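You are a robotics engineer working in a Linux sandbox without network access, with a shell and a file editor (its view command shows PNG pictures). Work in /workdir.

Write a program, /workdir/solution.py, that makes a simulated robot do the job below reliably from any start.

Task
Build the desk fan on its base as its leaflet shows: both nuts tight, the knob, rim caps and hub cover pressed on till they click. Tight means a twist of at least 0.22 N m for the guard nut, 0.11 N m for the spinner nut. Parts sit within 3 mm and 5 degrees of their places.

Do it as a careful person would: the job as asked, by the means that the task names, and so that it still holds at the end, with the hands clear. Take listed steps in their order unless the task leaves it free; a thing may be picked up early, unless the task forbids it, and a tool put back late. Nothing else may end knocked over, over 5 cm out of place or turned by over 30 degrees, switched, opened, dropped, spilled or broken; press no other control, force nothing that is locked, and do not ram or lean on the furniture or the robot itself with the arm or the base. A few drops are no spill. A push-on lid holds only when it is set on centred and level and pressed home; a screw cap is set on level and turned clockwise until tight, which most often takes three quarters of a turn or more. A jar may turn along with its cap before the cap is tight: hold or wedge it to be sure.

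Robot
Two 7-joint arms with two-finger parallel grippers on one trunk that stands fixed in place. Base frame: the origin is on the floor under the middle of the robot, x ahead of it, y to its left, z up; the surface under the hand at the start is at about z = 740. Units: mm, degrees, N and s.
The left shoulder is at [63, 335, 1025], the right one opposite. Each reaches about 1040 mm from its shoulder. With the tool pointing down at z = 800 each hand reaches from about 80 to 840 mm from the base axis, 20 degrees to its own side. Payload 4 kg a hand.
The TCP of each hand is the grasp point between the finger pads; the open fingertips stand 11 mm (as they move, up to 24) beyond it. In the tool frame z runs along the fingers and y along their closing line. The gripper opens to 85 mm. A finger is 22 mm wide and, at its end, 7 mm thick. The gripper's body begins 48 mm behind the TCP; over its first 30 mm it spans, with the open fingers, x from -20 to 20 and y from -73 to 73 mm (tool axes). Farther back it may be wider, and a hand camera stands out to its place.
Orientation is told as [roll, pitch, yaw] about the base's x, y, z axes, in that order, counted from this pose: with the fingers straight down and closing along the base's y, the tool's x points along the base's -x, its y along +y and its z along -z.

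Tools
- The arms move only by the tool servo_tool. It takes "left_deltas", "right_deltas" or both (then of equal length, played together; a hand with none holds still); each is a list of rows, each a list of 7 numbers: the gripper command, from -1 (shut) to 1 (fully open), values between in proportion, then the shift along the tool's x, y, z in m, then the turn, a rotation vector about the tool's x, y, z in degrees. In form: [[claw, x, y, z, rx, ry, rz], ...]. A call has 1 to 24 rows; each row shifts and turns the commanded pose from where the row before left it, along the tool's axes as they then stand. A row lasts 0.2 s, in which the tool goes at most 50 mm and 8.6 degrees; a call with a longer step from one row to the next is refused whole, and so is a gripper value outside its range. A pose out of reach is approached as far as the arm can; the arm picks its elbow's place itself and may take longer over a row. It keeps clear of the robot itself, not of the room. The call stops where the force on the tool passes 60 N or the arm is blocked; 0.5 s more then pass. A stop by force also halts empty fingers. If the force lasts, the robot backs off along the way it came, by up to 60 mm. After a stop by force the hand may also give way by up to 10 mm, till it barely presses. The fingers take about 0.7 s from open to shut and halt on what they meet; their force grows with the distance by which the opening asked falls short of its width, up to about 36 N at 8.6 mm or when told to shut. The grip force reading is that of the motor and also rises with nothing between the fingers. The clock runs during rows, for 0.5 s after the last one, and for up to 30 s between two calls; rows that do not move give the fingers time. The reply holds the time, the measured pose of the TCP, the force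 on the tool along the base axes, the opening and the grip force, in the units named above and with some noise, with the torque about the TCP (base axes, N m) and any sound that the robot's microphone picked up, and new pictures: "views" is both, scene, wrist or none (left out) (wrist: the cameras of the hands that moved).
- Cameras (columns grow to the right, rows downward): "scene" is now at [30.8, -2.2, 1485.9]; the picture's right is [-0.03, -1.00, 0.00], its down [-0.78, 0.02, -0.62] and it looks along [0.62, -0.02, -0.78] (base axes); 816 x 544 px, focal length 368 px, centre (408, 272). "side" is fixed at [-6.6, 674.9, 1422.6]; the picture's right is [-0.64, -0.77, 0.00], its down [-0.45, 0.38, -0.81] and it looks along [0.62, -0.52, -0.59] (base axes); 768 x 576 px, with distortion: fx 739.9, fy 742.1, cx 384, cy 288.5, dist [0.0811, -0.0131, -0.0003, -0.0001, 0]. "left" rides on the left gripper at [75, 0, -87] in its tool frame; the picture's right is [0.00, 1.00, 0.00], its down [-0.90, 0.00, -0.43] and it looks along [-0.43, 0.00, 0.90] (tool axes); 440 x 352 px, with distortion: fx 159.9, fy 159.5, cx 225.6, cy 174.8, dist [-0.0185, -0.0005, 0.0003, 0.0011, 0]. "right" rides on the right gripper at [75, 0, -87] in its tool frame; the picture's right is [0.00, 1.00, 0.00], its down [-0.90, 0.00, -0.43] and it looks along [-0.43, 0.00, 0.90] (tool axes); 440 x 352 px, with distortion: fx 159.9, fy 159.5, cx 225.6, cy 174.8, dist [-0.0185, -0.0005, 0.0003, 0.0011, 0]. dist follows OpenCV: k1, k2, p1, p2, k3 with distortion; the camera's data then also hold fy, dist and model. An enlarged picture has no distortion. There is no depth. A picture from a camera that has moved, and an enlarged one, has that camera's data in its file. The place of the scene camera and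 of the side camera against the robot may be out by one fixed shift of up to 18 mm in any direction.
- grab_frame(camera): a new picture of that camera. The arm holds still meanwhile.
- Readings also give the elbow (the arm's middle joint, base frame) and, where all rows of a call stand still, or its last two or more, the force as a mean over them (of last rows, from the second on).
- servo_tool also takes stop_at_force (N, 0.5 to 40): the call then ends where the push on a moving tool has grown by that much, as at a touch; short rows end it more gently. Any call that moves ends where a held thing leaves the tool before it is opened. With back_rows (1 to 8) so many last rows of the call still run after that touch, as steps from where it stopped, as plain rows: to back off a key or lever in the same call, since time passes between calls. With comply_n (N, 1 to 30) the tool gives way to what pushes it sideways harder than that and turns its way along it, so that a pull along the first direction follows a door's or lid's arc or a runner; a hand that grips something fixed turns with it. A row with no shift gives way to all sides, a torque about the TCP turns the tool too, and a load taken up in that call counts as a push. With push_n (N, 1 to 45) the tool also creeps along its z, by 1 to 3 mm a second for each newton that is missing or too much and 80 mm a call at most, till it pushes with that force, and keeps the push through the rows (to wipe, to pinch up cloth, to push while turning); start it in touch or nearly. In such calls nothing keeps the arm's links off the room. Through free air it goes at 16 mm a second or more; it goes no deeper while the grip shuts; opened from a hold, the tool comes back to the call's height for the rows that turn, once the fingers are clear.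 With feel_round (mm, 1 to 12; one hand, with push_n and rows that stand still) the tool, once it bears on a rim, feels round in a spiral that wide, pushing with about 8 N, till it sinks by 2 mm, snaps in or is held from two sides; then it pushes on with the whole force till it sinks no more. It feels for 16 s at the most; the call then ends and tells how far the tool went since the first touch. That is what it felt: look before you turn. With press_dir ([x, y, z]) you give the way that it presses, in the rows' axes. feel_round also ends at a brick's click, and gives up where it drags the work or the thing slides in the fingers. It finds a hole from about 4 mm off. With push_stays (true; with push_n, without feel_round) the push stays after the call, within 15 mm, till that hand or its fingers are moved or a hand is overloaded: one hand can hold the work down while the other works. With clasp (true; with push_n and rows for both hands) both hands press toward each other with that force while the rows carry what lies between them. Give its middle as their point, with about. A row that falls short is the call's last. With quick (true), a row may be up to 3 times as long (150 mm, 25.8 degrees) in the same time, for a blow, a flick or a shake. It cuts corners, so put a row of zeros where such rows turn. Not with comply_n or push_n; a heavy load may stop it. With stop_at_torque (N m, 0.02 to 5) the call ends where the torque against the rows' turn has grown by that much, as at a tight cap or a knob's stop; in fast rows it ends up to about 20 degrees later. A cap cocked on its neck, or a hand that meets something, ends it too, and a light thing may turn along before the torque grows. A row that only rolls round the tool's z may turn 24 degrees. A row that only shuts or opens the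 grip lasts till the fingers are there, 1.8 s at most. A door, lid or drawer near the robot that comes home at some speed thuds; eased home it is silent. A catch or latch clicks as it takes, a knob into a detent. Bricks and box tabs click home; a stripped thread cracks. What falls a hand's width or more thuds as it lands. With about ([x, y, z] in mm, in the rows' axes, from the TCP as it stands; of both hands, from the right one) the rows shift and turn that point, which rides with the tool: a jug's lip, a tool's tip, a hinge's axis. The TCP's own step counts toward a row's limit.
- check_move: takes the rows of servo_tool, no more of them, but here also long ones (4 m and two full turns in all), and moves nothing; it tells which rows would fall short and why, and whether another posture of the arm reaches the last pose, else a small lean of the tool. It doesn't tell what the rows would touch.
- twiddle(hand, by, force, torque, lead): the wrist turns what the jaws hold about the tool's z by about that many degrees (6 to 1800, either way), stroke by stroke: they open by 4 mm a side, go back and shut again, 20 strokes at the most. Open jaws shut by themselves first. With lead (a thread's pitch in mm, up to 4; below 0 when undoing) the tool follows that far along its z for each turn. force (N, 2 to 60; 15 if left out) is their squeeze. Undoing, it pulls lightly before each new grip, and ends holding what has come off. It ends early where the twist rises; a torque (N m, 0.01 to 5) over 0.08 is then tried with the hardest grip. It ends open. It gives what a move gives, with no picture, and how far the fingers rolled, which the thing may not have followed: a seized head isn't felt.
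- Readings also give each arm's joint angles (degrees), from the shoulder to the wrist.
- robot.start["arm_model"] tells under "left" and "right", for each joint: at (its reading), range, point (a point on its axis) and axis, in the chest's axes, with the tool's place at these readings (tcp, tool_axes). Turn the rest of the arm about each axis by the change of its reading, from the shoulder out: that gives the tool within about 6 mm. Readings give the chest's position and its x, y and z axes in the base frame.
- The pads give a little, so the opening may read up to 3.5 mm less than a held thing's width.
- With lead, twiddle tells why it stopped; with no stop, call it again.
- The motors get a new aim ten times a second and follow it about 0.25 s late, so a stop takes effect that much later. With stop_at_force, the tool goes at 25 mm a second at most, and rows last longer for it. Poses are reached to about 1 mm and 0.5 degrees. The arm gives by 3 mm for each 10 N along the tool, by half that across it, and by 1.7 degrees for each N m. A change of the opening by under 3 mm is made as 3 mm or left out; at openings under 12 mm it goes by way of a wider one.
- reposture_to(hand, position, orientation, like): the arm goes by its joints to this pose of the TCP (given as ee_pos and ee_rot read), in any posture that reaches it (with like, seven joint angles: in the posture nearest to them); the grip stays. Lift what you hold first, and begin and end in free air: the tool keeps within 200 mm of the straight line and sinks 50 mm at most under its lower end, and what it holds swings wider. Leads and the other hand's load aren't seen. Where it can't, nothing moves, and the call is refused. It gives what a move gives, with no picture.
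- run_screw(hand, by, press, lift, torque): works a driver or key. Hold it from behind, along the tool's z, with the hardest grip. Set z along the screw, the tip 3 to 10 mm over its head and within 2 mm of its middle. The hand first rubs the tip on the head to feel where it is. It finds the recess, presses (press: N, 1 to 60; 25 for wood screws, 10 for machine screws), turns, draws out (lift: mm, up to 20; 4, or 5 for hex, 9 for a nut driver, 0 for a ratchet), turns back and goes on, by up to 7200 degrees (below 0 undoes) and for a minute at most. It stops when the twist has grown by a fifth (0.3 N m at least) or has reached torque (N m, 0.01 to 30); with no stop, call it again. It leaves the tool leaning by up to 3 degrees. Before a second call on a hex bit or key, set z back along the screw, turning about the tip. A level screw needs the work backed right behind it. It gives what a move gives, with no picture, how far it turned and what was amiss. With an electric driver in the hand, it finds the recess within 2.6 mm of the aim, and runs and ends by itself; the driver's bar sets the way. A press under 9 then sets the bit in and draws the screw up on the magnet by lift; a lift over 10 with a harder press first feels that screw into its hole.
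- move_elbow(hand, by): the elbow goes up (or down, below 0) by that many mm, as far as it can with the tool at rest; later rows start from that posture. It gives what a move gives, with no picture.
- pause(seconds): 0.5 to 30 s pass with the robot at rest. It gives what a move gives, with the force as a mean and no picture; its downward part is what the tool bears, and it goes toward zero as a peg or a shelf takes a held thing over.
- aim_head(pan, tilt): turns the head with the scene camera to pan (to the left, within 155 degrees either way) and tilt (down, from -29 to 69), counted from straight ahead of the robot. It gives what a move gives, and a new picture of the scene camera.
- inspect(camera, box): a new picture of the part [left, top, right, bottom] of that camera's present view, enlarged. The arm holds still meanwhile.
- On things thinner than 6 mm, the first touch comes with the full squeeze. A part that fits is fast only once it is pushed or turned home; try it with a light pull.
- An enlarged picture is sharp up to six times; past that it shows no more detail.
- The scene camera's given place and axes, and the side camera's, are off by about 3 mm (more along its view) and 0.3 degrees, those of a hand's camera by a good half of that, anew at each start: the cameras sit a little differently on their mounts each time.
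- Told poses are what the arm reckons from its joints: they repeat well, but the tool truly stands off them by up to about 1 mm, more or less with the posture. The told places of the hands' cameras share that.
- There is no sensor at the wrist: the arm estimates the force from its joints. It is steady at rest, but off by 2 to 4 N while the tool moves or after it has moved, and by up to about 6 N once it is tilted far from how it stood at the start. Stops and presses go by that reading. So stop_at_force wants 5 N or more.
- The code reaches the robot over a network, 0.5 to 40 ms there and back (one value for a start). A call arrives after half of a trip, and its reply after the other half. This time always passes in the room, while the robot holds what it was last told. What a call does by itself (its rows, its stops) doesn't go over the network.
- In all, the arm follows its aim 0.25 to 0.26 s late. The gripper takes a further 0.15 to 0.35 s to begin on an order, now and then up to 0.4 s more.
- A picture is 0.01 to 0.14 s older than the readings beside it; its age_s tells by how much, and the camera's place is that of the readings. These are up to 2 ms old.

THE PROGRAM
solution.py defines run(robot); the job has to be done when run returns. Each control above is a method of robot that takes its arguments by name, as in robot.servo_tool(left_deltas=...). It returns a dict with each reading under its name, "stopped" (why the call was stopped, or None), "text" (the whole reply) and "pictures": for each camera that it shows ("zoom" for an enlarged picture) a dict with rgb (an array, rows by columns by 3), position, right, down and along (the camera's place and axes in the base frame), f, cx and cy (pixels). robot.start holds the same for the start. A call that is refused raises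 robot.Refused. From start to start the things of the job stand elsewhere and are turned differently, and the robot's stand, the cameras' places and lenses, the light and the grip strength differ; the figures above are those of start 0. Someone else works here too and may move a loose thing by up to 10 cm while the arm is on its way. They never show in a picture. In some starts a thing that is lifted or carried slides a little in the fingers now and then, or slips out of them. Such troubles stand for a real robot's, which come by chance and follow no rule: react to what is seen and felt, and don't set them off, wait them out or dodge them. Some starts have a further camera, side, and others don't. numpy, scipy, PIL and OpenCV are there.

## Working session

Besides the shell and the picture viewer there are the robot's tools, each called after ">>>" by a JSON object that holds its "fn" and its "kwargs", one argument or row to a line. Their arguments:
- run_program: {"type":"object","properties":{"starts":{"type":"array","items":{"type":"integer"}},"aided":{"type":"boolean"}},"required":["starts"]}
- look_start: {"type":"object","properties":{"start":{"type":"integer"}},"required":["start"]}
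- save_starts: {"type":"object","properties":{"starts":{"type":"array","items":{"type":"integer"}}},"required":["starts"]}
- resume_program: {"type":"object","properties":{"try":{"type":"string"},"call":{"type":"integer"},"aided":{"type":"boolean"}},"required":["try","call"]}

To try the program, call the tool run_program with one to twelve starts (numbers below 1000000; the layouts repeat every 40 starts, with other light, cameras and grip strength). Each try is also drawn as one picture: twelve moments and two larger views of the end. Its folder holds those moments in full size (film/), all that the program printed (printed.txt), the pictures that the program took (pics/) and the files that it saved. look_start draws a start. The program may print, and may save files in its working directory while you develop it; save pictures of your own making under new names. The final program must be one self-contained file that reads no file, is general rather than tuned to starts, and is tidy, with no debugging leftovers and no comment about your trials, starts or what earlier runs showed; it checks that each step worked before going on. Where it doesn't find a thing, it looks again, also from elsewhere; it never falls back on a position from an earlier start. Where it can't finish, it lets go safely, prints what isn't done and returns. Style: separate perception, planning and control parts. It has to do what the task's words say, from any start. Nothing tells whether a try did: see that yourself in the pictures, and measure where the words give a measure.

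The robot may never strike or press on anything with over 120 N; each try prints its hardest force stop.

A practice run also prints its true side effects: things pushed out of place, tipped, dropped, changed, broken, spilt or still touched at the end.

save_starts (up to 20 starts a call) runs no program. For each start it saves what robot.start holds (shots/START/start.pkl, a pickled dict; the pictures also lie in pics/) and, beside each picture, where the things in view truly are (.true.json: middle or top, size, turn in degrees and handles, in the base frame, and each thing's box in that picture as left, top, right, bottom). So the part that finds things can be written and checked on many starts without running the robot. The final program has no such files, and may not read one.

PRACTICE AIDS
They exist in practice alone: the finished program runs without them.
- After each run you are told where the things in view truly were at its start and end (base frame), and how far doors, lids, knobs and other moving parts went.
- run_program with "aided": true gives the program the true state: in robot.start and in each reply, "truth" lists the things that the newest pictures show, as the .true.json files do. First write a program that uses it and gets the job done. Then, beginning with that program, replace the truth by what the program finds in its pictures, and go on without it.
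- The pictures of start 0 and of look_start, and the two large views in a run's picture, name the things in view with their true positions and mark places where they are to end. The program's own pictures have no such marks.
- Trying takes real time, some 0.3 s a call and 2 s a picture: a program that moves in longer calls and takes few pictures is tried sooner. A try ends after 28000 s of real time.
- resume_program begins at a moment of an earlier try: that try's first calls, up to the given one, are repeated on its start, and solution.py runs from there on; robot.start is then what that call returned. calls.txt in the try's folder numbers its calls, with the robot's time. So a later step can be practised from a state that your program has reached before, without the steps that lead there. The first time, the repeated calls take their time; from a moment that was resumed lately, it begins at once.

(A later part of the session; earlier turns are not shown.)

```bash
cd /workdir && sed -n 1,420p src/z_job.py
```

```text
# ============================================================================
# The job
# ============================================================================

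ATTEMPTS = 8
TABLE_CORNERS = np.array([(x, y, TABLE_Z) for x in (250, 880) for y in (-620, 620)])
SPOTTING_ORDER = (REAR_GUARD, DOME, PROPELLER, HUB_COVER, GUARD_NUT, KNOB, SPINNER, RIM_CAP)
PRESS_DEPTHS = range(8, 30, 3)
HARDEST_PRESS = 48.0
STEADYING_PUSH = 15.0


class Job:

    def __init__(self, robot):
        self.link = Link(robot)
        self.arms = [Arm(self.link, side) for side in ("left", "right")]
        self.head = HeadCamera(self.link, "scene")
        self.world = World()
        self.steps, self.clicks_before = list(LEAFLET), 0

    def other(self, arm):
        return self.arms[arm is self.arms[0]]

    def nearest_arm(self, point):
        return min(self.arms, key=lambda arm: arm.reach.distance(point))

    # ---- Looking round

    def overview(self):
        for arm in self.arms:
            arm.park()
        self.head.aim(0, 53)
        picture = self.head.look(TABLE_CORNERS).picture
        self.head.gains = colour_gains(self.head.view(picture),
                                       plan_points(TABLE_Z)[70:290:4, 70:-70:4].reshape(-1, 3))
        return self.head.view(picture)

    def spot_loose(self, view):
        """Takes stock of the parts that are still to be fitted."""
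        world = self.world
        spotter, world.loose = Spotter(view, world.table), []
        for part in SPOTTING_ORDER:
            count = sum(step.part is part for step in self.steps)
            world.loose += [Thing(part, pose) for _, pose in spotter.spot(part, world.parts(), count)]

    def survey(self):
        view = self.overview()
        table = Table(view)
        if table.covers(self.world.table):
            self.world.table = table
        self.find_fan(self.head)
        self.spot_loose(view)

    def find_fan(self, camera, near=()):
        """Measures the fan where it stood, else within a hand's breadth of there."""
        world = self.world
        model = Model(world.built, near)
        for reach, turned in ((10, 4), (130, 40)):
            view = camera.look(world.fan_bounds(reach))
            pose, support = locate(view, model, world.fan, reach, turns_of(BASE, turned))
            if support > ENOUGH:
                world.fan = pose
                return view
        raise Trouble("the fan is not in sight")

    def watch_fan(self, arm):
        self.other(arm).park()
        arm.travel(arm.reach.over(self.world.fan.p, TRAVEL_Z))
        return self.find_fan(arm.camera)

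    # ---- Getting ready

    def find_base(self):
        """Finds the base from the head, then sets the head camera's place right by a hand's."""
        world, head = self.world, self.head
        view = self.overview()
        world.table = Table(view)
        spots = Spotter(view, world.table).spot(BASE, [], 2)
        for _, spot in spots:
            close = head.look(BASE.bounds(spot))
            world.fan, support = locate_base(close, spot)
            if support > ENOUGH:
                break
        else:
            raise Trouble("the base is not in sight")
        from_head, _ = fit_pose([close], Model.of(BASE), world.fan, (30, 30, 30, 0.3, 0.3, 4))

        arm = self.nearest_arm(world.fan.p)
        arm.travel(arm.reach.over(world.fan.p, TRAVEL_Z, 90))
        self.balance_colours(arm)
        seen = arm.camera.look(BASE.bounds(world.fan, 30))
        world.fan, support = locate(seen, Model.of(BASE), world.fan, 32, turns_of(BASE, 4))
        if support < ENOUGH:
            raise Trouble("the base is not where the head camera saw it")
        head.mount = head.mount.shifted((world.fan.p - from_head.p) @ close.told.R)
        view = head.view(view.picture)
        world.table = Table(view)
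        self.spot_loose(view)

    def balance_colours(self, arm):
        bare = plan_points(TABLE_Z)[grown(self.world.table.bare, -20)]
        near = np.linalg.norm(bare - arm.pose.p, axis=1) < 550
        arm.camera.gains = colour_gains(arm.camera.look(), bare[near][::4])

    def draw_base_near(self):
        """Carries the base just clear of the table to where both hands can work on it."""
        world = self.world
        shift = plan_base_shift(world, [arm.reach for arm in self.arms])
        if not shift.any():
            return
        arm, base = self.nearest_arm(world.fan.p), Thing(BASE, world.fan)
        goal = world.fan.p + shift
        self.take(arm, base)
        arm.move(arm.aim.shifted(UP * 9), 3)
        arm.move(arm.aim.shifted(goal - base.pose.p), 10)
        arm.feel(arm.aim.shifted(-UP * 10), step=2)
        world.fan = Pose.level(goal, base.pose.yaw)
        arm.let_go(BASE)
        arm.rise(step=GENTLY)

    def calibrate(self, arm):
        """Finds how a hand's camera sits, from views of the base from both sides."""
        world, views, places = self.world, [], []
        self.other(arm).park()
        for roll, back in ((90, 0), (-90, 0), (-90, 45)):
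            arm.travel(arm.reach.over(world.fan.p, 945, roll) @ Pose((back, 0, 0)))
            if not views:
                self.balance_colours(arm)
            views.append(self.find_fan(arm.camera))
            views.append(arm.camera.look(world.fan(
                [heading(a) * 45 + UP * z for a in range(0, 360, 30) for z in (100, 150)])))
            places.append(world.fan.p)
        if np.ptp(places, axis=0).max() > 10:
            raise Trouble("the base has moved between two pictures")
        arm.camera.mount, world.fan = fit_mount(views, Model.of(BASE), world.fan)

    # ---- Taking a part

    def look_down(self, arm, thing, grip):
        """Hovers over a grip and measures the thing there."""
        part = thing.part
        height = max(HOVER_Z, thing.pose.p[2] + part.height + 48)
        arm.set_opening(part.width + FINGER_ROOM)
        arm.travel(arm.reach.drawn_in(Pose([*grip.p[:2], height], grip.R)))
        view = arm.camera.look(part.bounds(thing.pose, 22))
        model = Model.of(part, [] if part is BASE else self.world.parts(but=thing))
        pose, support = locate(view, model, thing.pose, 18, turns_of(part, 4 if part is BASE else 45))
        if support < ENOUGH:
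            raise Trouble(f"the {part.name} is not where it was")
        thing.pose = Pose.level(np.r_[pose.p[:2], thing.pose.p[2]], pose.yaw)

    def take(self, arm, thing, offset=0.0):
        """Closes the fingers on a thing where it stands."""
        world, part = self.world, thing.part
        self.look_down(arm, thing, plan_grip(world, arm.reach, thing, offset))
        grip = plan_grip(world, arm.reach, thing, offset)
        if not arm.is_over(grip):
            planned_at = thing.pose.p
            self.look_down(arm, thing, grip)
            grip = grip.shifted(thing.pose.p - planned_at)
        arm.move(arm.reach.drawn_in(Pose([*grip.p[:2], arm.aim.p[2]], grip.R)))
        deepest = thing.pose.p[2] + min(part.tips + 8, part.height - 4) + fingertip(part.width)
        if arm.lower(grip, (TOUCH, TOUCH + 3), max(deepest, grip.p[2] + 1.5)):
            arm.move(arm.aim.shifted(UP * 1.0))
        if arm.pose.p[2] > max(deepest, grip.p[2] + 1.5) + 1.5:
            raise Trouble(f"the fingers met something on their way to the {part.name}")
        arm.grip(0)
        if not arm.holds(part):
            arm.let_go(part)
            raise Trouble(f"the fingers did not get the {part.name}")
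        arm.held, arm.grasp = part, expected_grasp(arm.pose, thing)

    def set_down(self, arm):
        """Stands what a hand holds on a clear spot of the table, and lets go."""
        world, part = self.world, arm.held
        arm.rise(step=GENTLY)
        spot = Pose(plan_clear_spot(world, arm.reach, part, arm.pose.p))
        spot = spot @ plan_placing(world, arm.reach, part, arm.grasp, spot)[0]
        tool = spot @ arm.grasp.inverse()
        arm.travel(tool.shifted(UP * 40))
        arm.lower(tool.shifted(-UP * 6), (TOUCH, TOUCH + 3), tool.p[2] + 8)
        arm.let_go(part)
        arm.rise(HOVER_Z, GENTLY)
        world.loose.append(Thing(part, spot))
        return world.loose[-1]

    def fetch(self, arm, thing, step):
        """Lifts a loose part. One that may lie askew on something is first stood level."""
        world = self.world
        for _ in range(2):
            self.take(arm, thing, plan_offset(world, arm.reach, step))
            world.loose.remove(thing)
            arm.rise(max(HOVER_Z, arm.aim.p[2] + 60), GENTLY)
            if thing.pose.p[2] < RIM_Z and not world.table.on_edge(thing.part, thing.pose.p):
                return
            thing = self.set_down(arm)
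        raise Trouble(f"the {step.part.name} does not stand level")

    # ---- Fitting a part

    def check_grasp(self, arm, view):
        pose, support = locate_held(view, arm.held, arm.pose @ arm.grasp, self.world.fan_parts())
        if support < ENOUGH:
            raise Trouble(f"the {arm.held.name} is not seen in the fingers")
        arm.grasp = arm.pose.inverse() @ pose

    def put_on(self, arm, step):
        """Lowers the held part onto its seat and lets it go there."""
        world, part = self.world, step.part
        turned, _ = plan_placing(world, arm.reach, part, arm.grasp, world.seat(step, step.rest))

        def tool_at(height):
            return world.seat(step, height) @ turned @ arm.grasp.inverse()

        def in_hand():
            return [(part, arm.pose @ arm.grasp)]

        for _ in range(3):
            arm.travel(plan_lookout(arm.reach, part, arm.grasp, tool_at(step.rest)))
            self.find_fan(arm.camera, in_hand())
            if part.radius > 30:
                self.check_grasp(arm, arm.camera.look(part.bounds(arm.pose @ arm.grasp)))
            else:
                arm.travel(tool_at(step.mouth + 22))
                view = arm.camera.look(np.r_[part.bounds(arm.pose @ arm.grasp),
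                                             part.bounds(world.seat(step, step.rest - 12), 14)])
                self.check_grasp(arm, view)
                pose, support = locate(view, Model(world.built, in_hand()), world.fan, 4,
                                       spread=SLIDING)
                if support < ENOUGH:
                    continue
                world.fan = pose
            arm.travel(tool_at(step.mouth + 6))
            seated = tool_at(step.rest + min(3.0, (step.mouth - step.rest) / 2)).p[2]
            arm.lower(tool_at(step.rest - 3), (6, 9, 12), seated, step=2.5)
            if arm.pose.p[2] < seated and arm.holds(part):
                arm.let_go(part)
                arm.rise(TABLE_Z + step.mouth + part.height + 45, GENTLY)
                return
            arm.rise(step=GENTLY)
        raise Trouble(f"the {part.name} does not go onto its seat")

    def on_seat(self, arm, step):
        """The pose of a step's part if it is on its seat. A guard askew there counts as loose."""
        world, part = self.world, step.part
        low, high = world.seat(step, step.home), world.seat(step, step.rest)
        if part.radius > 30:
            arm.travel(arm.reach.over(world.fan.p, TRAVEL_Z, yaw=yaw_and_tilt(arm.aim)[0]))
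            view = self.find_fan(arm.camera, [(part, high)])
        else:
            arm.travel(arm.reach.over(high.p, high.p[2] + part.height + 65,
                                      yaw=yaw_and_tilt(arm.aim)[0]))
            view = arm.camera.look(part.bounds(high, 25))
            pose, support = locate(view, Model(world.built, [(part, high)]), world.fan, 5,
                                   spread=SLIDING)
            if support > ENOUGH:
                world.fan = pose
            else:
                view = self.find_fan(arm.camera, [(part, high)])
        low, high = world.seat(step, step.home), world.seat(step, step.rest)
        pose, support = locate_seated(view, part, low, high, world.fan_parts())
        off = pose.p - low.p
        if (support > ENOUGH and np.linalg.norm(off[:2]) < 3 and pose.tilt < 4
                and -3 < off[2] < step.rest - step.home + 3):
            return pose
        if support > ENOUGH and part.period:
            world.loose = [thing for thing in world.loose if thing.part is not part]
            world.loose.append(Thing(part, pose))
        return None

    def press(self, arm, step):
        """Presses on a part with shut fingers, harder and harder till it clicks."""
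        world = self.world
        top = world.seat(step, step.rest).p + UP * (step.part.height + fingertip(0))
        arm.set_opening(0)
        arm.travel(tool_pose(top + UP * 10, yaw_and_tilt(arm.aim)[0]))
        arm.lower(arm.aim.shifted(-UP * 16), (6, 9), top[2] + 3, step=2)
        touch, clicks = arm.pose, self.link.clicks
        if abs(touch.p[2] - top[2]) > 4:
            raise Trouble(f"the {step.part.name} is not felt on its seat")
        way = plan_press_way(world, arm.reach, step)
        for depth in PRESS_DEPTHS:
            stopped = arm.play(arm.rows_to(touch.shifted(way * depth), 2.5) + arm.still(2))
            if stopped or self.link.clicks > clicks or arm.push > HARDEST_PRESS:
                break
        arm.play(arm.rows_to(touch.shifted(UP * 2), 4))
        arm.rise(top[2] + 30, GENTLY)

    def steady(self, helper):
        """One hand bears down on the base's plate, so that it does not turn with a nut."""
        self.watch_fan(helper)
        tool = plan_steadying(self.world, helper.reach)
        helper.set_opening(0)
        helper.travel(tool.shifted(UP * 30))
        helper.lower(tool.shifted(-UP * 4), (6, 9), tool.p[2] + 14, step=2)
        if not 0 < helper.pose.p[2] - tool.p[2] + 4 < 20:
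            raise Trouble("the base's plate is not felt")
        helper.bear_down(STEADYING_PUSH)

    def screw(self, arm, step, nut):
        """Runs a nut down its thread in long strokes, then tightens it."""
        part = step.part
        tool = tool_pose(nut.p + UP * (part.tips + fingertip(part.width)), arm.stroke_yaw())
        arm.set_opening(part.width + FINGER_ROOM)
        arm.move(Pose(arm.aim.p, tool.R))
        arm.move(Pose([*tool.p[:2], arm.aim.p[2]], tool.R))
        arm.lower(tool, (TOUCH, TOUCH + 3), tool.p[2] + 2)
        if arm.pose.p[2] > tool.p[2] + 2:
            raise Trouble(f"the fingers do not get round the {part.name}")
        to_go = min(nut.p[2] - TABLE_Z, step.rest) - step.home
        for stroke in range(int(max(to_go - 0.3, 0) / STROKE_FEED)):
            arm.stroke(part.width, STROKE_FEED + (stroke == 0))
        stops = 0
        for _ in range(5):
            if stops < 2:
                stops += arm.twiddle(90 if stops else 540, step.torque)
        arm.let_go(part)
        arm.rise(arm.aim.p[2] + 45, GENTLY)
        if stops < 2:
            raise Trouble(f"the {part.name} does not come tight")

    def fit(self, step, again):
        """One step of the leaflet. Once tried before, its part may be on its seat already."""
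        world, part = self.world, step.part
        arm, pose = self.nearest_arm(world.seat(step, 0).p), None
        if again:
            view = self.watch_fan(arm)
            world.fan, _ = locate_turned(view, Model(world.built), world.fan)
            pose = self.on_seat(arm, step)
        if pose is None:
            things = [thing for thing in world.loose if thing.part is part]
            if not things:
                raise Trouble(f"no {part.name} is in sight")
            thing = min(things, key=lambda t: np.linalg.norm(t.pose.p - world.fan.p))
            arm = self.nearest_arm(thing.pose.p)
            self.clicks_before = self.link.clicks
        helper = self.other(arm)
        if step.torque:
            self.steady(helper)
        else:
            helper.park()
        if pose is None:
            self.fetch(arm, thing, step)
            self.put_on(arm, step)
        if step.clicks and self.link.clicks == self.clicks_before:
            self.press(arm, step)
            if self.link.clicks == self.clicks_before:
                raise Trouble(f"the {part.name} does not click")
        pose = self.on_seat(arm, step)
        if pose and step.torque:
            self.screw(arm, step, pose)
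            pose = self.on_seat(arm, step)
            arm.park()
            if pose and pose.p[2] > TABLE_Z + step.home + 2:
                raise Trouble(f"the {part.name} is stuck above its seat")
        if pose is None:
            raise Trouble(f"the {part.name} is not on its seat")
        seat = Pose.level(np.r_[pose.p[:2], TABLE_Z + step.home], pose.yaw)
        world.built.append((part, world.fan.inverse() @ seat))

    # ---- The whole

    def free_hands(self):
        """Puts down what the hands hold, and takes them clear of everything."""
        for arm in sorted(self.arms, key=lambda arm: arm.aim.tilt, reverse=True):
            if arm.held is BASE:
                if arm.holds(BASE):
                    arm.feel(arm.aim.shifted(-UP * 10), step=2)
                base = arm.pose @ arm.grasp
                self.world.fan = Pose.level([*base.p[:2], TABLE_Z], base.yaw)
            elif arm.held and arm.holds(arm.held):
                self.set_down(arm)
            if arm.held:
                arm.let_go(arm.held)
            arm.rise(step=GENTLY)
            arm.park()

    def persist(self, action):
        """Tries something several times, with a new look round after each trouble."""
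        for attempt in range(ATTEMPTS):
            try:
                if attempt:
                    self.free_hands()
                    if self.world.loose:
                        self.survey()
                return action(attempt > 0)
            except Trouble as trouble:
                print(f"Trouble: {trouble}.")
        raise Trouble("giving up")

    def build(self):
        self.persist(lambda again: self.find_base())
        self.persist(lambda again: self.draw_base_near())
        for arm in reversed(self.arms):
            self.persist(lambda again: self.calibrate(arm))
        while self.steps:
            self.clicks_before = self.link.clicks
            self.persist(lambda again: self.fit(self.steps[0], again))
            print(f"Fitted the {self.steps.pop(0).part.name}.")


def run(robot):
    job = Job(robot)
    try:
        job.build()
    except Trouble:
        print("Not done: " + ", ".join(step.part.name for step in job.steps) + ".")
    for _ in range(3):
        try:
            return job.free_hands()
        except Trouble as trouble:
            print(f"Trouble in taking the hands clear: {trouble}.")
```

```bash
cd /workdir && cat src/a_head.py src/b_solids.py src/c_parts.py
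```

```text
"""Builds the desk fan on its base, in the order of its leaflet.

Layout: geometry helpers, the shapes of the parts, perception, planning,
control, and the job itself. Lengths are in mm, angles in degrees, forces in N.
"""
import cv2
import numpy as np
from scipy import ndimage
from scipy.spatial.transform import Rotation


# ============================================================================
# Geometry
# ============================================================================

UP = np.array([0.0, 0.0, 1.0])
FINGERS_DOWN = np.diag([-1.0, 1.0, -1.0])


def unit(v):
    v = np.asarray(v, float)
    return v / np.maximum(np.linalg.norm(v, axis=-1, keepdims=True), 1e-9)


def turn(rotvec):
    return Rotation.from_rotvec(np.asarray(rotvec, float), degrees=True).as_matrix()


def rotvec_of(matrix):
    return Rotation.from_matrix(matrix).as_rotvec(degrees=True)


def wrap(angle, period=360.0):
    return (angle + period / 2) % period - period / 2


def heading(angle):
    return np.array([np.cos(np.radians(angle)), np.sin(np.radians(angle)), 0.0])


def bearing(v):
    return float(np.degrees(np.arctan2(v[1], v[0])))


class Pose:
    """A rigid placement: rotation R, then shift p."""

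    def __init__(self, p=(0, 0, 0), R=None):
        self.p = np.array(p, float)
        self.R = np.eye(3) if R is None else np.array(R, float)

    @staticmethod
    def level(p, yaw=0.0):
        return Pose(p, turn(UP * yaw))

    def __matmul__(self, other):
        return Pose(self.p + self.R @ other.p, self.R @ other.R)

    def __call__(self, points):
        return np.asarray(points, float) @ self.R.T + self.p

    def inverse(self):
        return Pose(-self.R.T @ self.p, self.R.T)

    def shifted(self, shift):
        return Pose(self.p + shift, self.R)

    def nudged(self, step):
        """Shifted by step[:3] and turned about its own origin by step[3:]."""
        return Pose(self.p + step[:3], turn(step[3:]) @ self.R)

    @property
    def yaw(self):
        return bearing(self.R[:, 0])

    @property
    def tilt(self):
        return float(np.degrees(np.arccos(np.clip(self.R[2, 2], -1, 1))))


def tool_pose(point, yaw, lean=0.0):
    """Fingers down, turned by yaw, then leant about their closing line."""
    return Pose(point, turn(UP * yaw) @ turn([0, lean, 0]) @ FINGERS_DOWN)


def yaw_and_tilt(tool):
    """Splits the tool's attitude into a yaw and a following turn about a level axis."""
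    axis = np.cross(-UP, tool.R[:, 2])
    tilt = unit(axis) * np.degrees(np.arctan2(np.linalg.norm(axis), -tool.R[2, 2]))
    return bearing((turn(-tilt) @ tool.R @ FINGERS_DOWN)[:, 0]), tilt


# ============================================================================
# Shapes. A part is a list of solids in its own frame, z up from its foot.
# A solid gives its outline (points, tangents, outward hints, edge rounding)
# and the distance at which rays enter it.
# ============================================================================

NOTHING, WHITE, NAVY, AZURE, ORANGE, STEEL, HAND = range(7)


def _slab(start, rays, low, high):
    """The stretch of each ray in which one coordinate lies between two bounds."""
    rays = np.where(np.abs(rays) < 1e-9, 1e-9, rays)
    a, b = (low - start) / rays, (high - start) / rays
    return np.minimum(a, b), np.maximum(a, b)


def _within_radius(start, rays, radius):
    """The stretch of each ray that lies within a radius of the z axis."""
    a = np.maximum((rays[:, :2] ** 2).sum(1), 1e-12)
    b = rays[:, :2] @ start[:2]
    square = b * b - a * (start[:2] @ start[:2] - radius ** 2)
    root = np.sqrt(np.maximum(square, 0))
    return (np.where(square > 0, (-b - root) / a, np.inf),
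            np.where(square > 0, (-b + root) / a, -np.inf))


def _ring(radius, spacing):
    count = int(max(12, 2 * np.pi * radius / spacing))
    angles = np.arange(count) * 2 * np.pi / count
    outward = np.stack([np.cos(angles), np.sin(angles), 0 * angles], 1)
    return outward, np.cross(UP, outward)


def _line(a, b, outward, rounding, spacing):
    count = int(max(2, np.linalg.norm(b - a) / spacing))
    points = a + np.outer((np.arange(count) + 0.5) / count, b - a)
    return points, np.tile(unit(b - a), (count, 1)), np.tile(outward, (count, 1)), rounding


class Tube:
    """An upright cylinder, with a bore if it has one."""

    def __init__(self, tone, radius, z0, z1, bore=0.0, at=(0, 0), rounding=0.0, sharp=True):
        self.tone, self.radius, self.z0, self.z1 = tone, radius, z0, z1
        self.bore, self.rounding, self.sharp = bore, rounding, sharp
        self.at = np.array([at[0], at[1], 0.0])

    def outline(self, eye, spacing):
        b = self.rounding
        for z, side in ((self.z1 - b, 1), (self.z0 + b, -1)):
            out, along = _ring(self.radius, spacing)
            yield self.at + out * (self.radius - b) + UP * z, along, out + side * UP, b
        if self.bore:
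            for z, side in ((self.z1, 1), (self.z0, -1)):
                out, along = _ring(self.bore, spacing)
                yield self.at + out * self.bore + UP * z, along, side * UP - out, 0.0
        to_eye = eye - self.at
        reach = np.hypot(*to_eye[:2])
        if reach > self.radius:
            for side in (1, -1):
                out = heading(bearing(to_eye) + side * np.degrees(np.arccos(self.radius / reach)))
                foot = self.at + out * self.radius
                yield _line(foot + UP * (self.z0 + b), foot + UP * (self.z1 - b), out, 0.0, spacing)

    def hit(self, eye, rays):
        start = eye - self.at
        z_in, z_out = _slab(start[2], rays[:, 2], self.z0, self.z1)
        r_in, r_out = _within_radius(start, rays, self.radius)
        near, far = np.maximum(z_in, r_in), np.minimum(z_out, r_out)
        if self.bore:
            b_in, b_out = _within_radius(start, rays, self.bore)
            near = np.where((b_in < near) & (near < b_out), b_out, near)
        return np.where((near < far) & (far > 0), near, np.inf)


class Block:
    """An upright box, turned by yaw."""

    def __init__(self, tone, half, z0, z1, at=(0, 0), yaw=0.0, rounding=0.0, sharp=True):
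        self.tone, self.rounding, self.sharp = tone, rounding, sharp
        self.half = np.array([half[0], half[1], (z1 - z0) / 2])
        self.pose = Pose.level([at[0], at[1], (z0 + z1) / 2], yaw)

    def outline(self, eye, spacing):
        half = self.half - self.rounding
        for axis in (0, 1):
            along = np.eye(3)[axis] * half[axis]
            for side in (1, -1):
                for level in (1, -1):
                    out = np.eye(3)[1 - axis] * side + UP * level
                    yield _line(self.pose(out * half - along), self.pose(out * half + along),
                                self.pose.R @ out, self.rounding, spacing)

    def hit(self, eye, rays):
        near, far = _slab(self.pose.inverse()(eye), rays @ self.pose.R, -self.half, self.half)
        near, far = near.max(1), far.min(1)
        return np.where((near < far) & (far > 0), near, np.inf)


class Wire:
    """A level ring of round wire."""

    def __init__(self, tone, radius, z, gauge):
        self.tone, self.radius, self.z, self.gauge, self.sharp = tone, radius, z, gauge, True
        self.hit = Tube(tone, radius + gauge, z - gauge / 2, z + gauge / 2, radius - gauge).hit

    def outline(self, eye, spacing):
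        out, along = _ring(self.radius, spacing)
        for side in (1, -1):
            yield out * self.radius + UP * self.z, along, out * side, self.gauge


def first_hit(eye, rays, things):
    """Distance to, and tone of, the nearest solid along each ray. things: (solids, pose) pairs."""
    depth, tone = np.full(len(rays), np.inf), np.full(len(rays), NOTHING)
    for solids, pose in things:
        start, local = pose.inverse()(eye), rays @ pose.R
        for solid in solids:
            distance = solid.hit(start, local)
            nearer = distance < depth
            depth[nearer], tone[nearer] = distance[nearer], solid.tone
    return depth, tone


class Part:
    """What is known of a part.

    solids: its shape. veil: the space that its fine wires fill. marks: rings by which it is
    spotted from afar (tone, height, inner and outer radius, the share of that tone that rules
    the part out, the share that suits it). period: it looks the same after this turn, 0 if round.
    width: the opening that holds it. tips: the height of the fingertips over its foot.
    holds: where on it the fingers can close; on its axis if None.
    """

    def __init__(self, name, solids, marks, radius, height, width, tips=2.5, period=0.0,
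                 veil=(), holds=None):
        self.name, self.solids, self.marks = name, solids, marks
        self.cover = list(solids) + list(veil)
        self.radius, self.height, self.period = radius, height, period
        self.width, self.tips, self.holds = width, tips, holds

    def bounds(self, pose, margin=6.0):
        """Points round the part, to frame a picture."""
        return pose([heading(angle) * (self.radius + margin) + UP * z
                     for angle in range(0, 360, 30) for z in (0, self.height)])


def _plug(name, tone, radius, height, width, bore=0.0, rounding=1.2):
    outside = (radius + 3, radius + 7, 0.8, 0.35)
    marks = [(tone, height, max(bore + 2, radius - 7), radius - 1.5, 0.45, 0.9),
             (tone, height, *outside), (tone, 0, *outside),
             (tone, height, 0, bore - 5, 0.9, 0.3) if bore else (tone, 2, 0, radius - 3, 0.45, 0.9)]
    solids = [Tube(tone, radius, 0, height, bore, rounding=rounding)]
    return Part(name, solids, marks, radius, height, width)


def _veil(radius, z):
    return Tube(NOTHING, radius, z, z + 0.5, sharp=False)


PEG_CIRCLE = 90.0
PEG_ANGLES = (45, 135, 225, 315)
SPINDLE = np.array([105.4, 0.0, 0.0])
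PLATE_CORNERS = [(x, y) for x in (-35.3, 97.7) for y in (-31.5, 31.5)]

BASE = Part(
    "base",
    [Block(WHITE, (96.5, 31.5), 0, 28.2, at=(31.2, 0), rounding=1.5),
     Block(WHITE, (66.5, 61.5), 0, 28.2, at=(31.2, 0), rounding=1.5),
     *[Tube(WHITE, 30, 0, 28.2, at=corner, rounding=1.5) for corner in PLATE_CORNERS],
     Tube(STEEL, 3, 28, 38.5, at=SPINDLE, rounding=2),
     Tube(WHITE, 32.6, 45, 100.3, rounding=2),
     Block(WHITE, (15, 5), 28, 86, at=(0, 43), sharp=False),
     Block(WHITE, (15, 5), 28, 86, at=(0, -43), sharp=False),
     Block(NAVY, (9, 52), 62, 80, sharp=False),
     Block(NAVY, (18.1, 18.1), 100, 101.8, rounding=0.3),
     Tube(NAVY, 13.75, 101.8, 117.6, rounding=1.5),
     Tube(STEEL, 6, 117.6, 121),
     Tube(STEEL, 3, 121, 156.5, rounding=1)],
    [(NAVY, 104, 0, 15, 0.3, 0.9), (WHITE, 100, 26, 31, 0.2, 0.9), (WHITE, 28, 48, 58, 0.2, 0.8)],
    radius=135, height=157, width=27.0, tips=105, period=360)

REAR_GUARD = Part(
    "pegged guard",
    [Tube(NAVY, 81.1, 18, 36, bore=77.9), Wire(NAVY, 47, 2.3, 1), Wire(NAVY, 64, 2.3, 1),
     *[Block(NAVY, (5.75, 30), 0, 4, at=heading(a) * 24.25, yaw=a) for a in (0, 90, 180, 270)],
     *[Block(NAVY, (9, 7.8), 30, 36, at=heading(a) * 89, yaw=a, rounding=0.5) for a in PEG_ANGLES],
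     *[Tube(NAVY, 2.9, 36, 51.3, at=heading(a) * PEG_CIRCLE, rounding=2) for a in PEG_ANGLES]],
    [(NAVY, 27, 77, 82, 0.4, 1), (NAVY, 3, 26, 29, 0.3, 1), (NAVY, 36, 104, 112, 0.9, 0.3)],
    radius=98, height=52, width=4.7, tips=21, period=90, veil=[_veil(78, 0)],
    holds=[Pose.level(heading(a) * 79.4, a + side) for a in range(0, 360, 90) for side in (90, -90)])

DOME = Part(
    "domed guard",
    [Tube(WHITE, 81, 0, 16, bore=77.7), Wire(WHITE, 40, 33, 1), Wire(WHITE, 62, 33, 1),
     Tube(WHITE, 21, 32, 34), Tube(WHITE, 14.2, 34, 47, rounding=0.5),
     *[Tube(WHITE, 9.4, 0, 6, 3.5, heading(a) * PEG_CIRCLE, 0.5) for a in PEG_ANGLES]],
    [(WHITE, 14, 77, 81, 0.3, 0.9), (WHITE, 47, 0, 12, 0.4, 1), (WHITE, 8, 106, 114, 0.7, 0.2)],
    radius=100, height=47, width=30.1, tips=36, period=90, veil=[_veil(78, 15), _veil(64, 31)])

PROPELLER = Part(
    "propeller",
    [Tube(AZURE, 18.9, 0, 26, bore=3.25, rounding=0.5), Tube(AZURE, 70, 1, 13, sharp=False)],
    [(AZURE, 26, 6, 17, 0.3, 1), (AZURE, 8, 40, 62, 0.15, 0.6), (AZURE, 8, 76, 100, 0.4, 0)],
    radius=70, height=26, width=38.1, tips=15.5)
PROPELLER.cover[1] = Tube(NOTHING, 70, 1, 13)    # between its blades, anything may show

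KNOB = _plug("knob", NAVY, 13.9, 16, 27.6)
GUARD_NUT = _plug("guard nut", WHITE, 23.1, 12.6, 45.6, bore=14.4, rounding=0.5)
SPINNER = _plug("spinner nut", ORANGE, 12.9, 15, 25.7)
RIM_CAP = _plug("rim cap", ORANGE, 7.5, 15.2, 14.9)
HUB_COVER = _plug("hub cover", NAVY, 20.9, 17.1, 41.2)


def fingertip(opening):
    """How far the fingertips stand beyond the TCP."""
    return float(np.sqrt(57.0 ** 2 - ((opening - 11) / 2) ** 2) - 32.3)


def hand_solids(opening):
    """The gripper in the tool frame as its camera sees it, a little oversize."""
    tip, half = fingertip(opening), opening / 2
    solids = [Block(HAND, (22, 45), -90, -44, sharp=False)]
    for side in (1, -1):
        solids += [
            Block(HAND, (12, 6), tip - 38, tip + 0.7, at=(0, side * (half + 5.3)), sharp=False),
            Block(HAND, (15, 12), tip - 45, tip - 14, at=(0, side * (half + 15)), sharp=False),
            Block(HAND, (21, 35), -80, tip - 40, at=(0, side * (half + 33)), sharp=False)]
    return solids
```

```bash
cd /workdir && cat src/d_fit.py src/e_survey.py src/f_measure.py
```

```text
# ============================================================================
# Perception, fine: fitting a part's outline to the edges in pictures
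# ============================================================================

BLUENESS = np.array([0, 0, 1, 1, -1, 0, 0])      # sign of blue minus red, by tone


def camera_pose(picture):
    u, _, vt = np.linalg.svd(np.stack([picture[k] for k in ("right", "down", "along")], 1))
    return Pose(picture["position"], u @ vt)


class View:
    """An undistorted picture, its camera, and the robot's own parts that stand in it."""

    def __init__(self, picture, mount, gains, screens=()):
        self.picture, self.screens = picture, list(screens)
        self.told = camera_pose(picture)
        self.pose = self.told @ mount
        self.f = picture["f"]
        self.centre = np.array([picture["cx"], picture["cy"]]) - 0.5
        self.rgb = cv2.GaussianBlur(picture["rgb"].astype(np.float32), (0, 0), 0.8)
        self.rgb *= np.float32(gains)
        self.size = np.array(self.rgb.shape[1::-1])
        self.cues = np.dstack([self.rgb.mean(2), self.rgb[..., 2] - self.rgb[..., 0]])

    def project(self, points):
        local = (points - self.pose.p) @ self.pose.R
        return local[..., :2] / np.maximum(local[..., 2:], 1.0) * self.f + self.centre

    def rays(self, pixels):
        flat = (pixels - self.centre) / self.f
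        return unit(np.c_[flat, np.ones(len(flat))] @ self.pose.R.T)

    def shows(self, pixels, margin=0):
        return ((pixels >= margin) & (pixels < self.size - 1 - margin)).all(-1)

    def mm_per_pixel(self, point):
        return max((point - self.pose.p) @ self.pose.R[:, 2], 30.0) / self.f

    def sample(self, image, pixels):
        pixels = pixels.astype(np.float32)
        return cv2.remap(image, pixels[..., 0], pixels[..., 1], cv2.INTER_LINEAR,
                         borderMode=cv2.BORDER_REPLICATE)


class Model:
    """Parts that move as one, as (part, place in the model), and other parts near them."""

    def __init__(self, members, near=()):
        self.members, self.near = list(members), list(near)

    @staticmethod
    def of(part, near=()):
        return Model([(part, Pose())], near)


def _visible_edges(view, solids, pose, screens, spacing):
    """Outline points that stand out in a view, their normals in it, and the sign of each step."""
    scale = view.mm_per_pixel(pose.p)
    eye = pose.inverse()(view.pose.p)
    points, outward = [], []
    for solid in solids:
        if solid.sharp:
            for p, along, out, rounding in solid.outline(eye, scale * spacing):
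                across = unit(np.cross(along, p - eye))
                across *= np.where((across * out).sum(1) < 0, -1, 1)[:, None]
                points.append(p + rounding * across)
                outward.append(across)
    points, outward = np.concatenate(points), np.concatenate(outward)
    pixels = view.project(pose(points))
    inside = view.shows(pixels, 3)
    points, outward, pixels = points[inside], outward[inside], pixels[inside]
    normals = unit(view.project(pose(points + 0.1 * outward)) - pixels)

    sides = np.r_[pixels - 1.5 * normals, pixels + max(1.5, 0.7 / scale) * normals]
    depths, tones = first_hit(view.pose.p, view.rays(sides), [(solids, pose)] + screens)
    inner_depth, outer_depth = depths.reshape(2, -1) - np.linalg.norm(points - eye, axis=1)
    inner, outer = tones.reshape(2, -1)
    seen = (np.abs(inner_depth) < 8) & (outer_depth > -2) & (inner != HAND) & (outer != HAND)
    stands_out = (outer_depth > 4) & ((inner != NAVY) | (outer != NAVY))
    keep = seen & ((inner != outer) | stands_out)
    return points[keep], normals[keep], np.sign(BLUENESS[outer] - BLUENESS[inner])[keep]


class Outline:
    """The edge points of a model that a view should show."""

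    def __init__(self, view, model, pose, spacing=4.0):
        placed = [(part, pose @ local) for part, local in model.members] + model.near
        pieces = []
        for index, (part, local) in enumerate(model.members):
            screens = [(other.cover, at) for k, (other, at) in enumerate(placed) if k != index]
            points, normals, sign = _visible_edges(
                view, part.solids, pose @ local, screens + view.screens, spacing)
            pieces.append((local(points), normals, sign))
        self.view = view
        self.points, self.normals, self.sign = map(np.concatenate, zip(*pieces))

    def steps(self, spots, width):
        """The steps in brightness and in blueness across each edge at these pixels."""
        across = width * self.normals[:, None]
        outer = self.view.sample(self.view.cues, spots + across)
        inner = self.view.sample(self.view.cues, spots - across)
        sign = self.sign[:, None]
        change = outer - inner
        step = np.where(sign != 0, sign * change[..., 1], 0.8 * np.abs(change[..., 0]))
        return step, (outer[..., 0] + inner[..., 0]) / 2 + 20

    def find(self, pose, reach):
        """Offsets to the nearest strong edges along the normals, and their strengths."""
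        offsets = np.arange(-reach, reach + 0.01, 0.5)
        pixels = self.view.project(pose(self.points))
        step, level = self.steps(pixels[:, None] + offsets[:, None] * self.normals[:, None], 1.2)
        contrast = step / level.mean(1, keepdims=True)
        best = (contrast * (1 - 0.4 * (offsets / reach) ** 2)).argmax(1)
        best = np.clip(best, 1, len(offsets) - 2)
        a, b, c = (contrast[np.arange(len(best)), best + k] for k in (-1, 0, 1))
        found = (b > 0.045) & (b >= a - 0.02) & (b >= c - 0.02)
        fraction = np.clip(0.5 * (a - c) / np.minimum(a - 2 * b + c, -1e-6), -1, 1)
        return offsets[best] + 0.5 * fraction, np.where(found, np.minimum(b / 0.2, 1), 0)

    def slopes(self, pose):
        """How each edge moves along its normal, in pixels, as its point moves in the room."""
        view = self.view
        local = (pose(self.points) - view.pose.p) @ view.pose.R
        flat = local[:, :2] / local[:, 2:]
        slope = np.c_[self.normals, -(self.normals * flat).sum(1)] * view.f / local[:, 2:]
        return slope @ view.pose.R.T

    def evidence(self, pose, reach):
        """Offsets and weights of the edges; a view counts as about 30 free points."""
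        offsets, strength = self.find(pose, reach)
        weights = strength / (1 + (offsets / (0.4 * reach)) ** 2) ** 2
        return offsets, weights * min(1.0, 30 / max(weights.sum(), 1e-6)) / 0.5 ** 2


def slide_to_fit(view, model, pose, reach, turns=(0.0,)):
    """The best of many level shifts of up to reach, and of the given turns, of a pose."""
    scale = view.mm_per_pixel(pose.p)
    pitch = max(min(2.5 * scale, 2.0), reach / 12)
    steps = pitch * np.arange(-12, 13)
    shifts = np.array([(x, y, 0) for x in steps for y in steps if np.hypot(x, y) <= reach + pitch])
    best_score, best = -1.0, pose
    for angle in turns:
        turned = Pose(pose.p, pose.R @ turn(UP * angle))
        outline = Outline(view, model, turned, spacing=8)
        if len(outline.points) >= 8:
            spots = view.project(turned(outline.points)[:, None] + shifts)
            step, level = outline.steps(spots, max(2.0, 0.7 * pitch / scale))
            scores = np.clip(step / level / 0.4, -0.5, 1).mean(0)
            if scores.max() > best_score:
                best_score, best = scores.max(), turned.shifted(shifts[scores.argmax()])
    return best


def fit_pose(views, model, pose, spread, reaches=(7, 5, 4, 3, 2.5, 2.5)):
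    """Refines a pose; also gives the share of the outline that is found in place.

    spread: how far the pose may be off in x, y, z and about these axes.
    """
    start, stiffness = pose, 1 / np.square(spread)
    for index, reach in enumerate(reaches):
        if index % 2 == 0:
            outlines = [Outline(view, model, pose) for view in views]
            outlines = [outline for outline in outlines if len(outline.points) >= 8]
        if not outlines:
            return start, 0.0
        moved = np.r_[pose.p - start.p, rotvec_of(pose.R @ start.R.T)]
        matrix, vector = np.diag(stiffness), -stiffness * moved
        for outline in outlines:
            offsets, weights = outline.evidence(pose, reach)
            slope = outline.slopes(pose)
            rows = np.c_[slope, np.radians(np.cross(outline.points @ pose.R.T, slope))]
            matrix += rows.T @ (rows * weights[:, None])
            vector += rows.T @ (weights * offsets)
        pose = pose.nudged(np.linalg.solve(matrix, vector))
    offsets, strength = np.concatenate([o.find(pose, 4) for o in outlines], axis=1)
    return pose, float(((np.abs(offsets) < 2) & (strength > 0)).mean())


def fit_mount(views, model, pose, reaches=(9, 7, 5, 4, 3, 2.5, 2.5)):
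    """How a hand's camera truly sits, from views of one upright thing from several sides."""
    stiffness = 1 / np.square([50, 50, 0.1, 0.02, 0.02, 10, 1.5, 1.5, 2.0, 0.15, 0.15, 0.15])
    start, mount = pose, np.zeros(6)
    for reach in reaches:
        moved = np.r_[pose.p - start.p, rotvec_of(pose.R @ start.R.T), mount]
        matrix, vector = np.diag(stiffness), -stiffness * moved
        for view in views:
            view.pose = view.told @ Pose().nudged(mount)
            outline = Outline(view, model, pose)
            if not len(outline.points):
                continue
            offsets, weights = outline.evidence(pose, reach)
            slope, points = outline.slopes(pose), pose(outline.points)
            rows = np.c_[slope, np.radians(np.cross(points - pose.p, slope)), -slope @ view.told.R,
                         -np.radians(np.cross(points - view.pose.p, slope)) @ view.told.R]
            matrix += 0.1 * rows.T @ (rows * weights[:, None])
            vector += 0.1 * rows.T @ (weights * offsets)
        step = np.linalg.solve(matrix, vector)
        pose, mount = pose.nudged(step[:6]), mount + step[6:]
    return Pose().nudged(mount), pose


# ============================================================================
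# Perception, coarse: a plan of the table, and spotting parts on it by their tones
# ============================================================================

TABLE_Z, TRAY_Z, RIM_Z, CLUTTER_Z = 740.0, 744.0, 751.0, 1010.0
TABLE_TINT = np.array([1.02, 1.0, 0.905])
CELL = 2.0
PLAN = np.dstack(np.meshgrid(np.arange(160, 1060, CELL), np.arange(-700, 700, CELL), indexing="ij"))


def plan_points(z):
    return np.dstack([PLAN, np.full(PLAN.shape[:2], float(z))])


def plan_cells(points):
    cells = np.round((np.asarray(points)[..., :2] - PLAN[0, 0]) / CELL).astype(int)
    cells = np.clip(cells, 0, np.array(PLAN.shape[:2]) - 1)
    return cells[..., 0], cells[..., 1]


def grown(mask, by):
    """A mask of the plan, wider by so many mm all round; narrower if below 0."""
    if by < 0:
        return ~grown(~mask, -by)
    return cv2.distanceTransform(np.uint8(~mask), cv2.DIST_L2, 5) * CELL <= by


def ramp(values, zero, one):
    return np.clip((values - zero) / (one - zero), 0, 1)


def colour_gains(view, points):
    """Gains that take a camera's colour cast out, from points that are mostly bare table."""
    pixels = view.project(points)
    pixels = np.round(pixels[view.shows(pixels)]).astype(int)
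    if len(pixels) < 100:
        return np.ones(3)
    colours = view.picture["rgb"][pixels[:, 1], pixels[:, 0]].astype(float)
    order = np.argsort(colours.sum(1))
    table = np.median(colours[order[len(order) // 2:len(order) * 4 // 5]], axis=0) + 1
    return TABLE_TINT * table.mean() / table


def level_cut(view, z):
    """The picture laid out on the level z: log brightness, blueness, greenness, and what shows."""
    pixels = view.project(plan_points(z))
    red, green, blue = np.moveaxis(np.log(view.sample(view.rgb, pixels) + 6), 2, 0)
    return (red + green + blue) / 3, blue - red, green - (red + blue) / 2, view.shows(pixels)


def bare_top(light, blue, shown):
    """The largest even, table-coloured stretch."""
    smooth = cv2.GaussianBlur(light, (0, 0), 0.8)
    even = cv2.morphologyEx(smooth, cv2.MORPH_GRADIENT, np.ones((3, 3), np.uint8)) < 0.07
    tinted = np.abs(cv2.GaussianBlur(blue, (0, 0), 2) + 0.12) < 0.09
    labels, count = ndimage.label(grown(even & tinted & shown, -4))
    if not count:
        return shown
    return grown(labels == np.bincount(labels[labels > 0]).argmax(), 6)


def daylight(light, bare):
    """The brightness that the bare table has, or would have, in each cell."""
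    weight = np.float32(bare) + 1e-4
    small = [cv2.GaussianBlur(cv2.resize(m, None, fx=0.1, fy=0.1, interpolation=cv2.INTER_AREA),
                              (0, 0), 4) for m in (light * weight, weight)]
    return cv2.resize(small[0] / small[1], light.shape[::-1])


def _oblong(light, centre, size, angle):
    """The cells of a dark oblong, with its rough sides drawn in onto clear edges."""
    best_score, best = -np.inf, None
    rulers = [np.arange(-side / 2 - 10, side / 2 + 10) for side in size]
    for yaw in angle + np.arange(-4, 4.1, 0.5):
        axes = np.array([heading(yaw)[:2], heading(yaw + 90)[:2]])
        spots = (centre + np.dstack(np.meshgrid(*rulers, indexing="ij")) @ axes - PLAN[0, 0]) / CELL
        patch = cv2.remap(light, np.float32(spots[..., 1]), np.float32(spots[..., 0]),
                          cv2.INTER_LINEAR, borderMode=cv2.BORDER_REPLICATE)
        score, low, high = 0.0, [], []
        for ruler, lines in zip(rulers, (patch, patch.T)):
            rise = np.clip(lines[4:] - lines[:-4], -0.3, 0.3)[:, 30:-30].mean(1)
            rise *= 1 - 0.02 * np.clip(np.abs(ruler[2:-2]) - ruler[-40], 0, None)
            low.append(ruler[2:52][rise[:50].argmin()])
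            high.append(ruler[-52:-2][rise[-50:].argmax()])
            score += rise[-50:].max() - rise[:50].min()
        if score > best_score:
            best_score, best = score, (axes, low, high)
    axes, low, high = best
    local = (PLAN - centre) @ axes.T
    return ((local >= low) & (local <= high)).all(2)


class Table:
    """A plan of the table from an overview: bare top, trays, and the area where parts may lie."""

    def __init__(self, view):
        light, blue, _, shown = level_cut(view, TABLE_Z)
        self.bare = bare_top(light, blue, shown)
        self.floor = np.full(light.shape, TABLE_Z)
        trays = self._trays(view, daylight(light, self.bare))
        self.floor[grown(trays, 1)] = RIM_Z
        self.floor[grown(trays, -5)] = TRAY_Z
        self.trays = trays
        self.area = ndimage.binary_fill_holes(grown(grown(self.bare | trays, 90), -88))
        self.floor[~self.area] = CLUTTER_Z

    @staticmethod
    def _trays(view, daylight_level):
        """Dark grey oblongs, taken where both their foot and their rim are dark in the picture."""
        (foot, blue, _, shown), rim = level_cut(view, TABLE_Z), level_cut(view, RIM_Z)[0]
        light = np.maximum(foot, rim) - daylight_level
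        dark = shown & (light < -0.25) & (blue > -0.06) & (blue < 0.3)
        labels, count = ndimage.label(grown(grown(dark, -8), 8))
        trays = np.zeros(dark.shape, bool)
        for label in range(1, count + 1):
            spots = np.float32(PLAN[labels == label])
            if len(spots) * CELL ** 2 > 15000:
                centre, size, angle = cv2.minAreaRect(spots)
                if 200 < min(size) and max(size) < 450:
                    trays |= _oblong(light, np.array(centre), size, angle)
        return trays

    def covers(self, other):
        """Whether this plan misses nothing of another, so that it can take its place."""
        return (self.trays.sum() > 0.93 * other.trays.sum()
                and self.area.sum() > 0.93 * other.area.sum())

    def height(self, points):
        return self.floor[plan_cells(points)]

    def ground(self, point):
        """The height at which a thing stands here."""
        return TRAY_Z if self.trays[plan_cells(point)] else TABLE_Z

    def on_edge(self, part, point):
        """Whether a part here may lie across a tray's rim."""
        under = self.trays[plan_cells(point + [heading(a) * (part.radius - 8) * 0.9
                                               for a in range(0, 360, 20)])]
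        return bool(under.any() and not under.all())


class Spotter:
    """Spots parts in one view of the table, by rings of their tones."""

    def __init__(self, view, table):
        self.view, self.table, self.cuts = view, table, {}
        light, blue, _, shown = level_cut(view, TABLE_Z)
        self.daylight = daylight(light, bare_top(light, blue, shown & table.area))

    def tone(self, tone, z):
        """How surely the picture shows this tone over each cell, at the level z."""
        if z not in self.cuts:
            self.cuts[z] = level_cut(self.view, z)
        light, blue, green, shown = self.cuts[z]
        light = light - self.daylight
        if tone == ORANGE:
            return shown * ramp(blue, -0.35, -0.65)
        if tone == WHITE:
            return shown * ramp(light, -0.05, 0.15) * ramp(np.abs(blue), 0.4, 0.25) \
                * np.maximum(ramp(blue, -0.11, -0.07), ramp(light, 0.12, 0.25))
        cold = shown * ramp(blue, 0.15, 0.4)
        if tone == NAVY:
            return cold * ramp(green, 0.04, -0.03)
        return cold * ramp(green, -0.01, 0.05) * ramp(light, -0.75, -0.5)

    def scores(self, part):
        score = np.float32(self.table.area)
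        for tone, z, inner, outer, worst, best in part.marks:
            steps = CELL * np.arange(-(outer // CELL), outer // CELL + 1)
            distance = np.hypot(*np.meshgrid(steps, steps))
            ring = np.float32((distance >= inner) & (distance <= outer))
            share = cv2.filter2D(np.float32(self.tone(tone, TRAY_Z + z)), -1, ring / ring.sum())
            score = score * ramp(share, worst, best) * (1 + 0.1 * np.sign(best - worst) * share)
        return score

    def spot(self, part, known, count=1):
        """Up to count places where the part seems to stand, best first, beside the known things."""
        score, found = self.scores(part), []
        screens = [(other.cover, pose) for other, pose in known] + self.view.screens
        eye = self.view.pose.p
        for _ in range(count + 12):
            cell = np.unravel_index(score.argmax(), score.shape)
            if score[cell] < 0.3 or len(found) == count:
                break
            point = np.r_[PLAN[cell], self.table.ground(PLAN[cell])]
            sight = unit(point + UP * part.marks[0][1] - eye)
            if np.isinf(first_hit(eye, sight[None], screens)[0][0]):
                found.append((float(score[cell]), Pose(point)))
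            score[np.linalg.norm(PLAN - PLAN[cell], axis=2) < min(1.8 * part.radius, 60)] = 0
        return found


# ============================================================================
# Perception, measuring: where a part stands, how it is held, how it is seated
# ============================================================================

LEVEL = (4, 4, 0.05, 0.02, 0.02, 4)
SLIDING = (4, 4, 0.05, 0.02, 0.02, 0.02)
SINKING = (0.05, 0.05, 4, 0.02, 0.02, 0.02)
FREE = (4, 4, 4, 5, 5, 4)
ENOUGH = 0.48                                    # of an outline, to take a part as found


def turns_of(part, within):
    """The turns to try for a part whose yaw is known within so many degrees."""
    within = min(within, part.period / 2)
    return np.linspace(-within, within, 2 * int(np.ceil(within / 4)) + 1)


def locate(view, model, pose, reach, turns=(0.0,), spread=LEVEL):
    """A level model within reach of a pose, and the share of its outline that is found."""
    pose = slide_to_fit(view, model, pose, reach, turns)
    if reach > 12:
        pose = slide_to_fit(view, model, pose, reach / 5, (-2, 0, 2) if len(turns) > 1 else turns)
    return fit_pose([view], model, pose, spread)


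def locate_base(view, pose):
    """The bare base, turned any way, near a spot."""
    model = Model.of(BASE)
    pose = slide_to_fit(view, model, pose, 8, range(0, 360, 5))
    return max((locate(view, model, Pose.level(pose.p, pose.yaw + turned), 8, turns_of(BASE, 8))
                for turned in (0, 180)), key=lambda fit: fit[1])


def locate_turned(view, model, pose):
    """A model that may have turned any way about its own upright axis."""
    def score(yaw):
        turned = Pose.level(pose.p, yaw)
        outline = Outline(view, model, turned, spacing=8)
        if not len(outline.points):
            return 0.0
        offsets, strength = outline.find(turned, 5)
        return (strength * (np.abs(offsets) < 4)).mean()

    yaw = max(pose.yaw + np.arange(0, 360, 3), key=score)
    return max((locate(view, model, Pose.level(pose.p, yaw + quarter), 3, (-2, -1, 0, 1, 2))
                for quarter in range(0, 360, 90)), key=lambda fit: fit[1])


def locate_held(view, part, pose, near):
    """A part in the fingers. It counts as slid down or tipped only where that shows clearly."""
    model = Model.of(part, near)
    firm, support = locate(view, model, pose, 6, turns_of(part, 8))
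    slid, slid_support = fit_pose([view], model, firm, FREE)
    moved = np.abs(part.bounds(slid, 0) - part.bounds(firm, 0))[:, 2].max()
    if part.period and moved > 1.8 and slid_support > support + 0.05:
        return slid, slid_support
    return firm, support


def locate_seated(view, part, low, high, near):
    """A part on its seat, between two poses."""
    model = Model.of(part, near)
    if part.period:
        pose, _ = locate(view, model, low, 5, turns_of(part, 6))
        return fit_pose([view], model, pose, FREE)
    starts = [low.shifted(UP * dz) for dz in np.arange(0, high.p[2] - low.p[2] + 1.5, 1.5)]
    return max((fit_pose([view], model, start, SINKING) for start in starts),
               key=lambda fit: fit[1])
```

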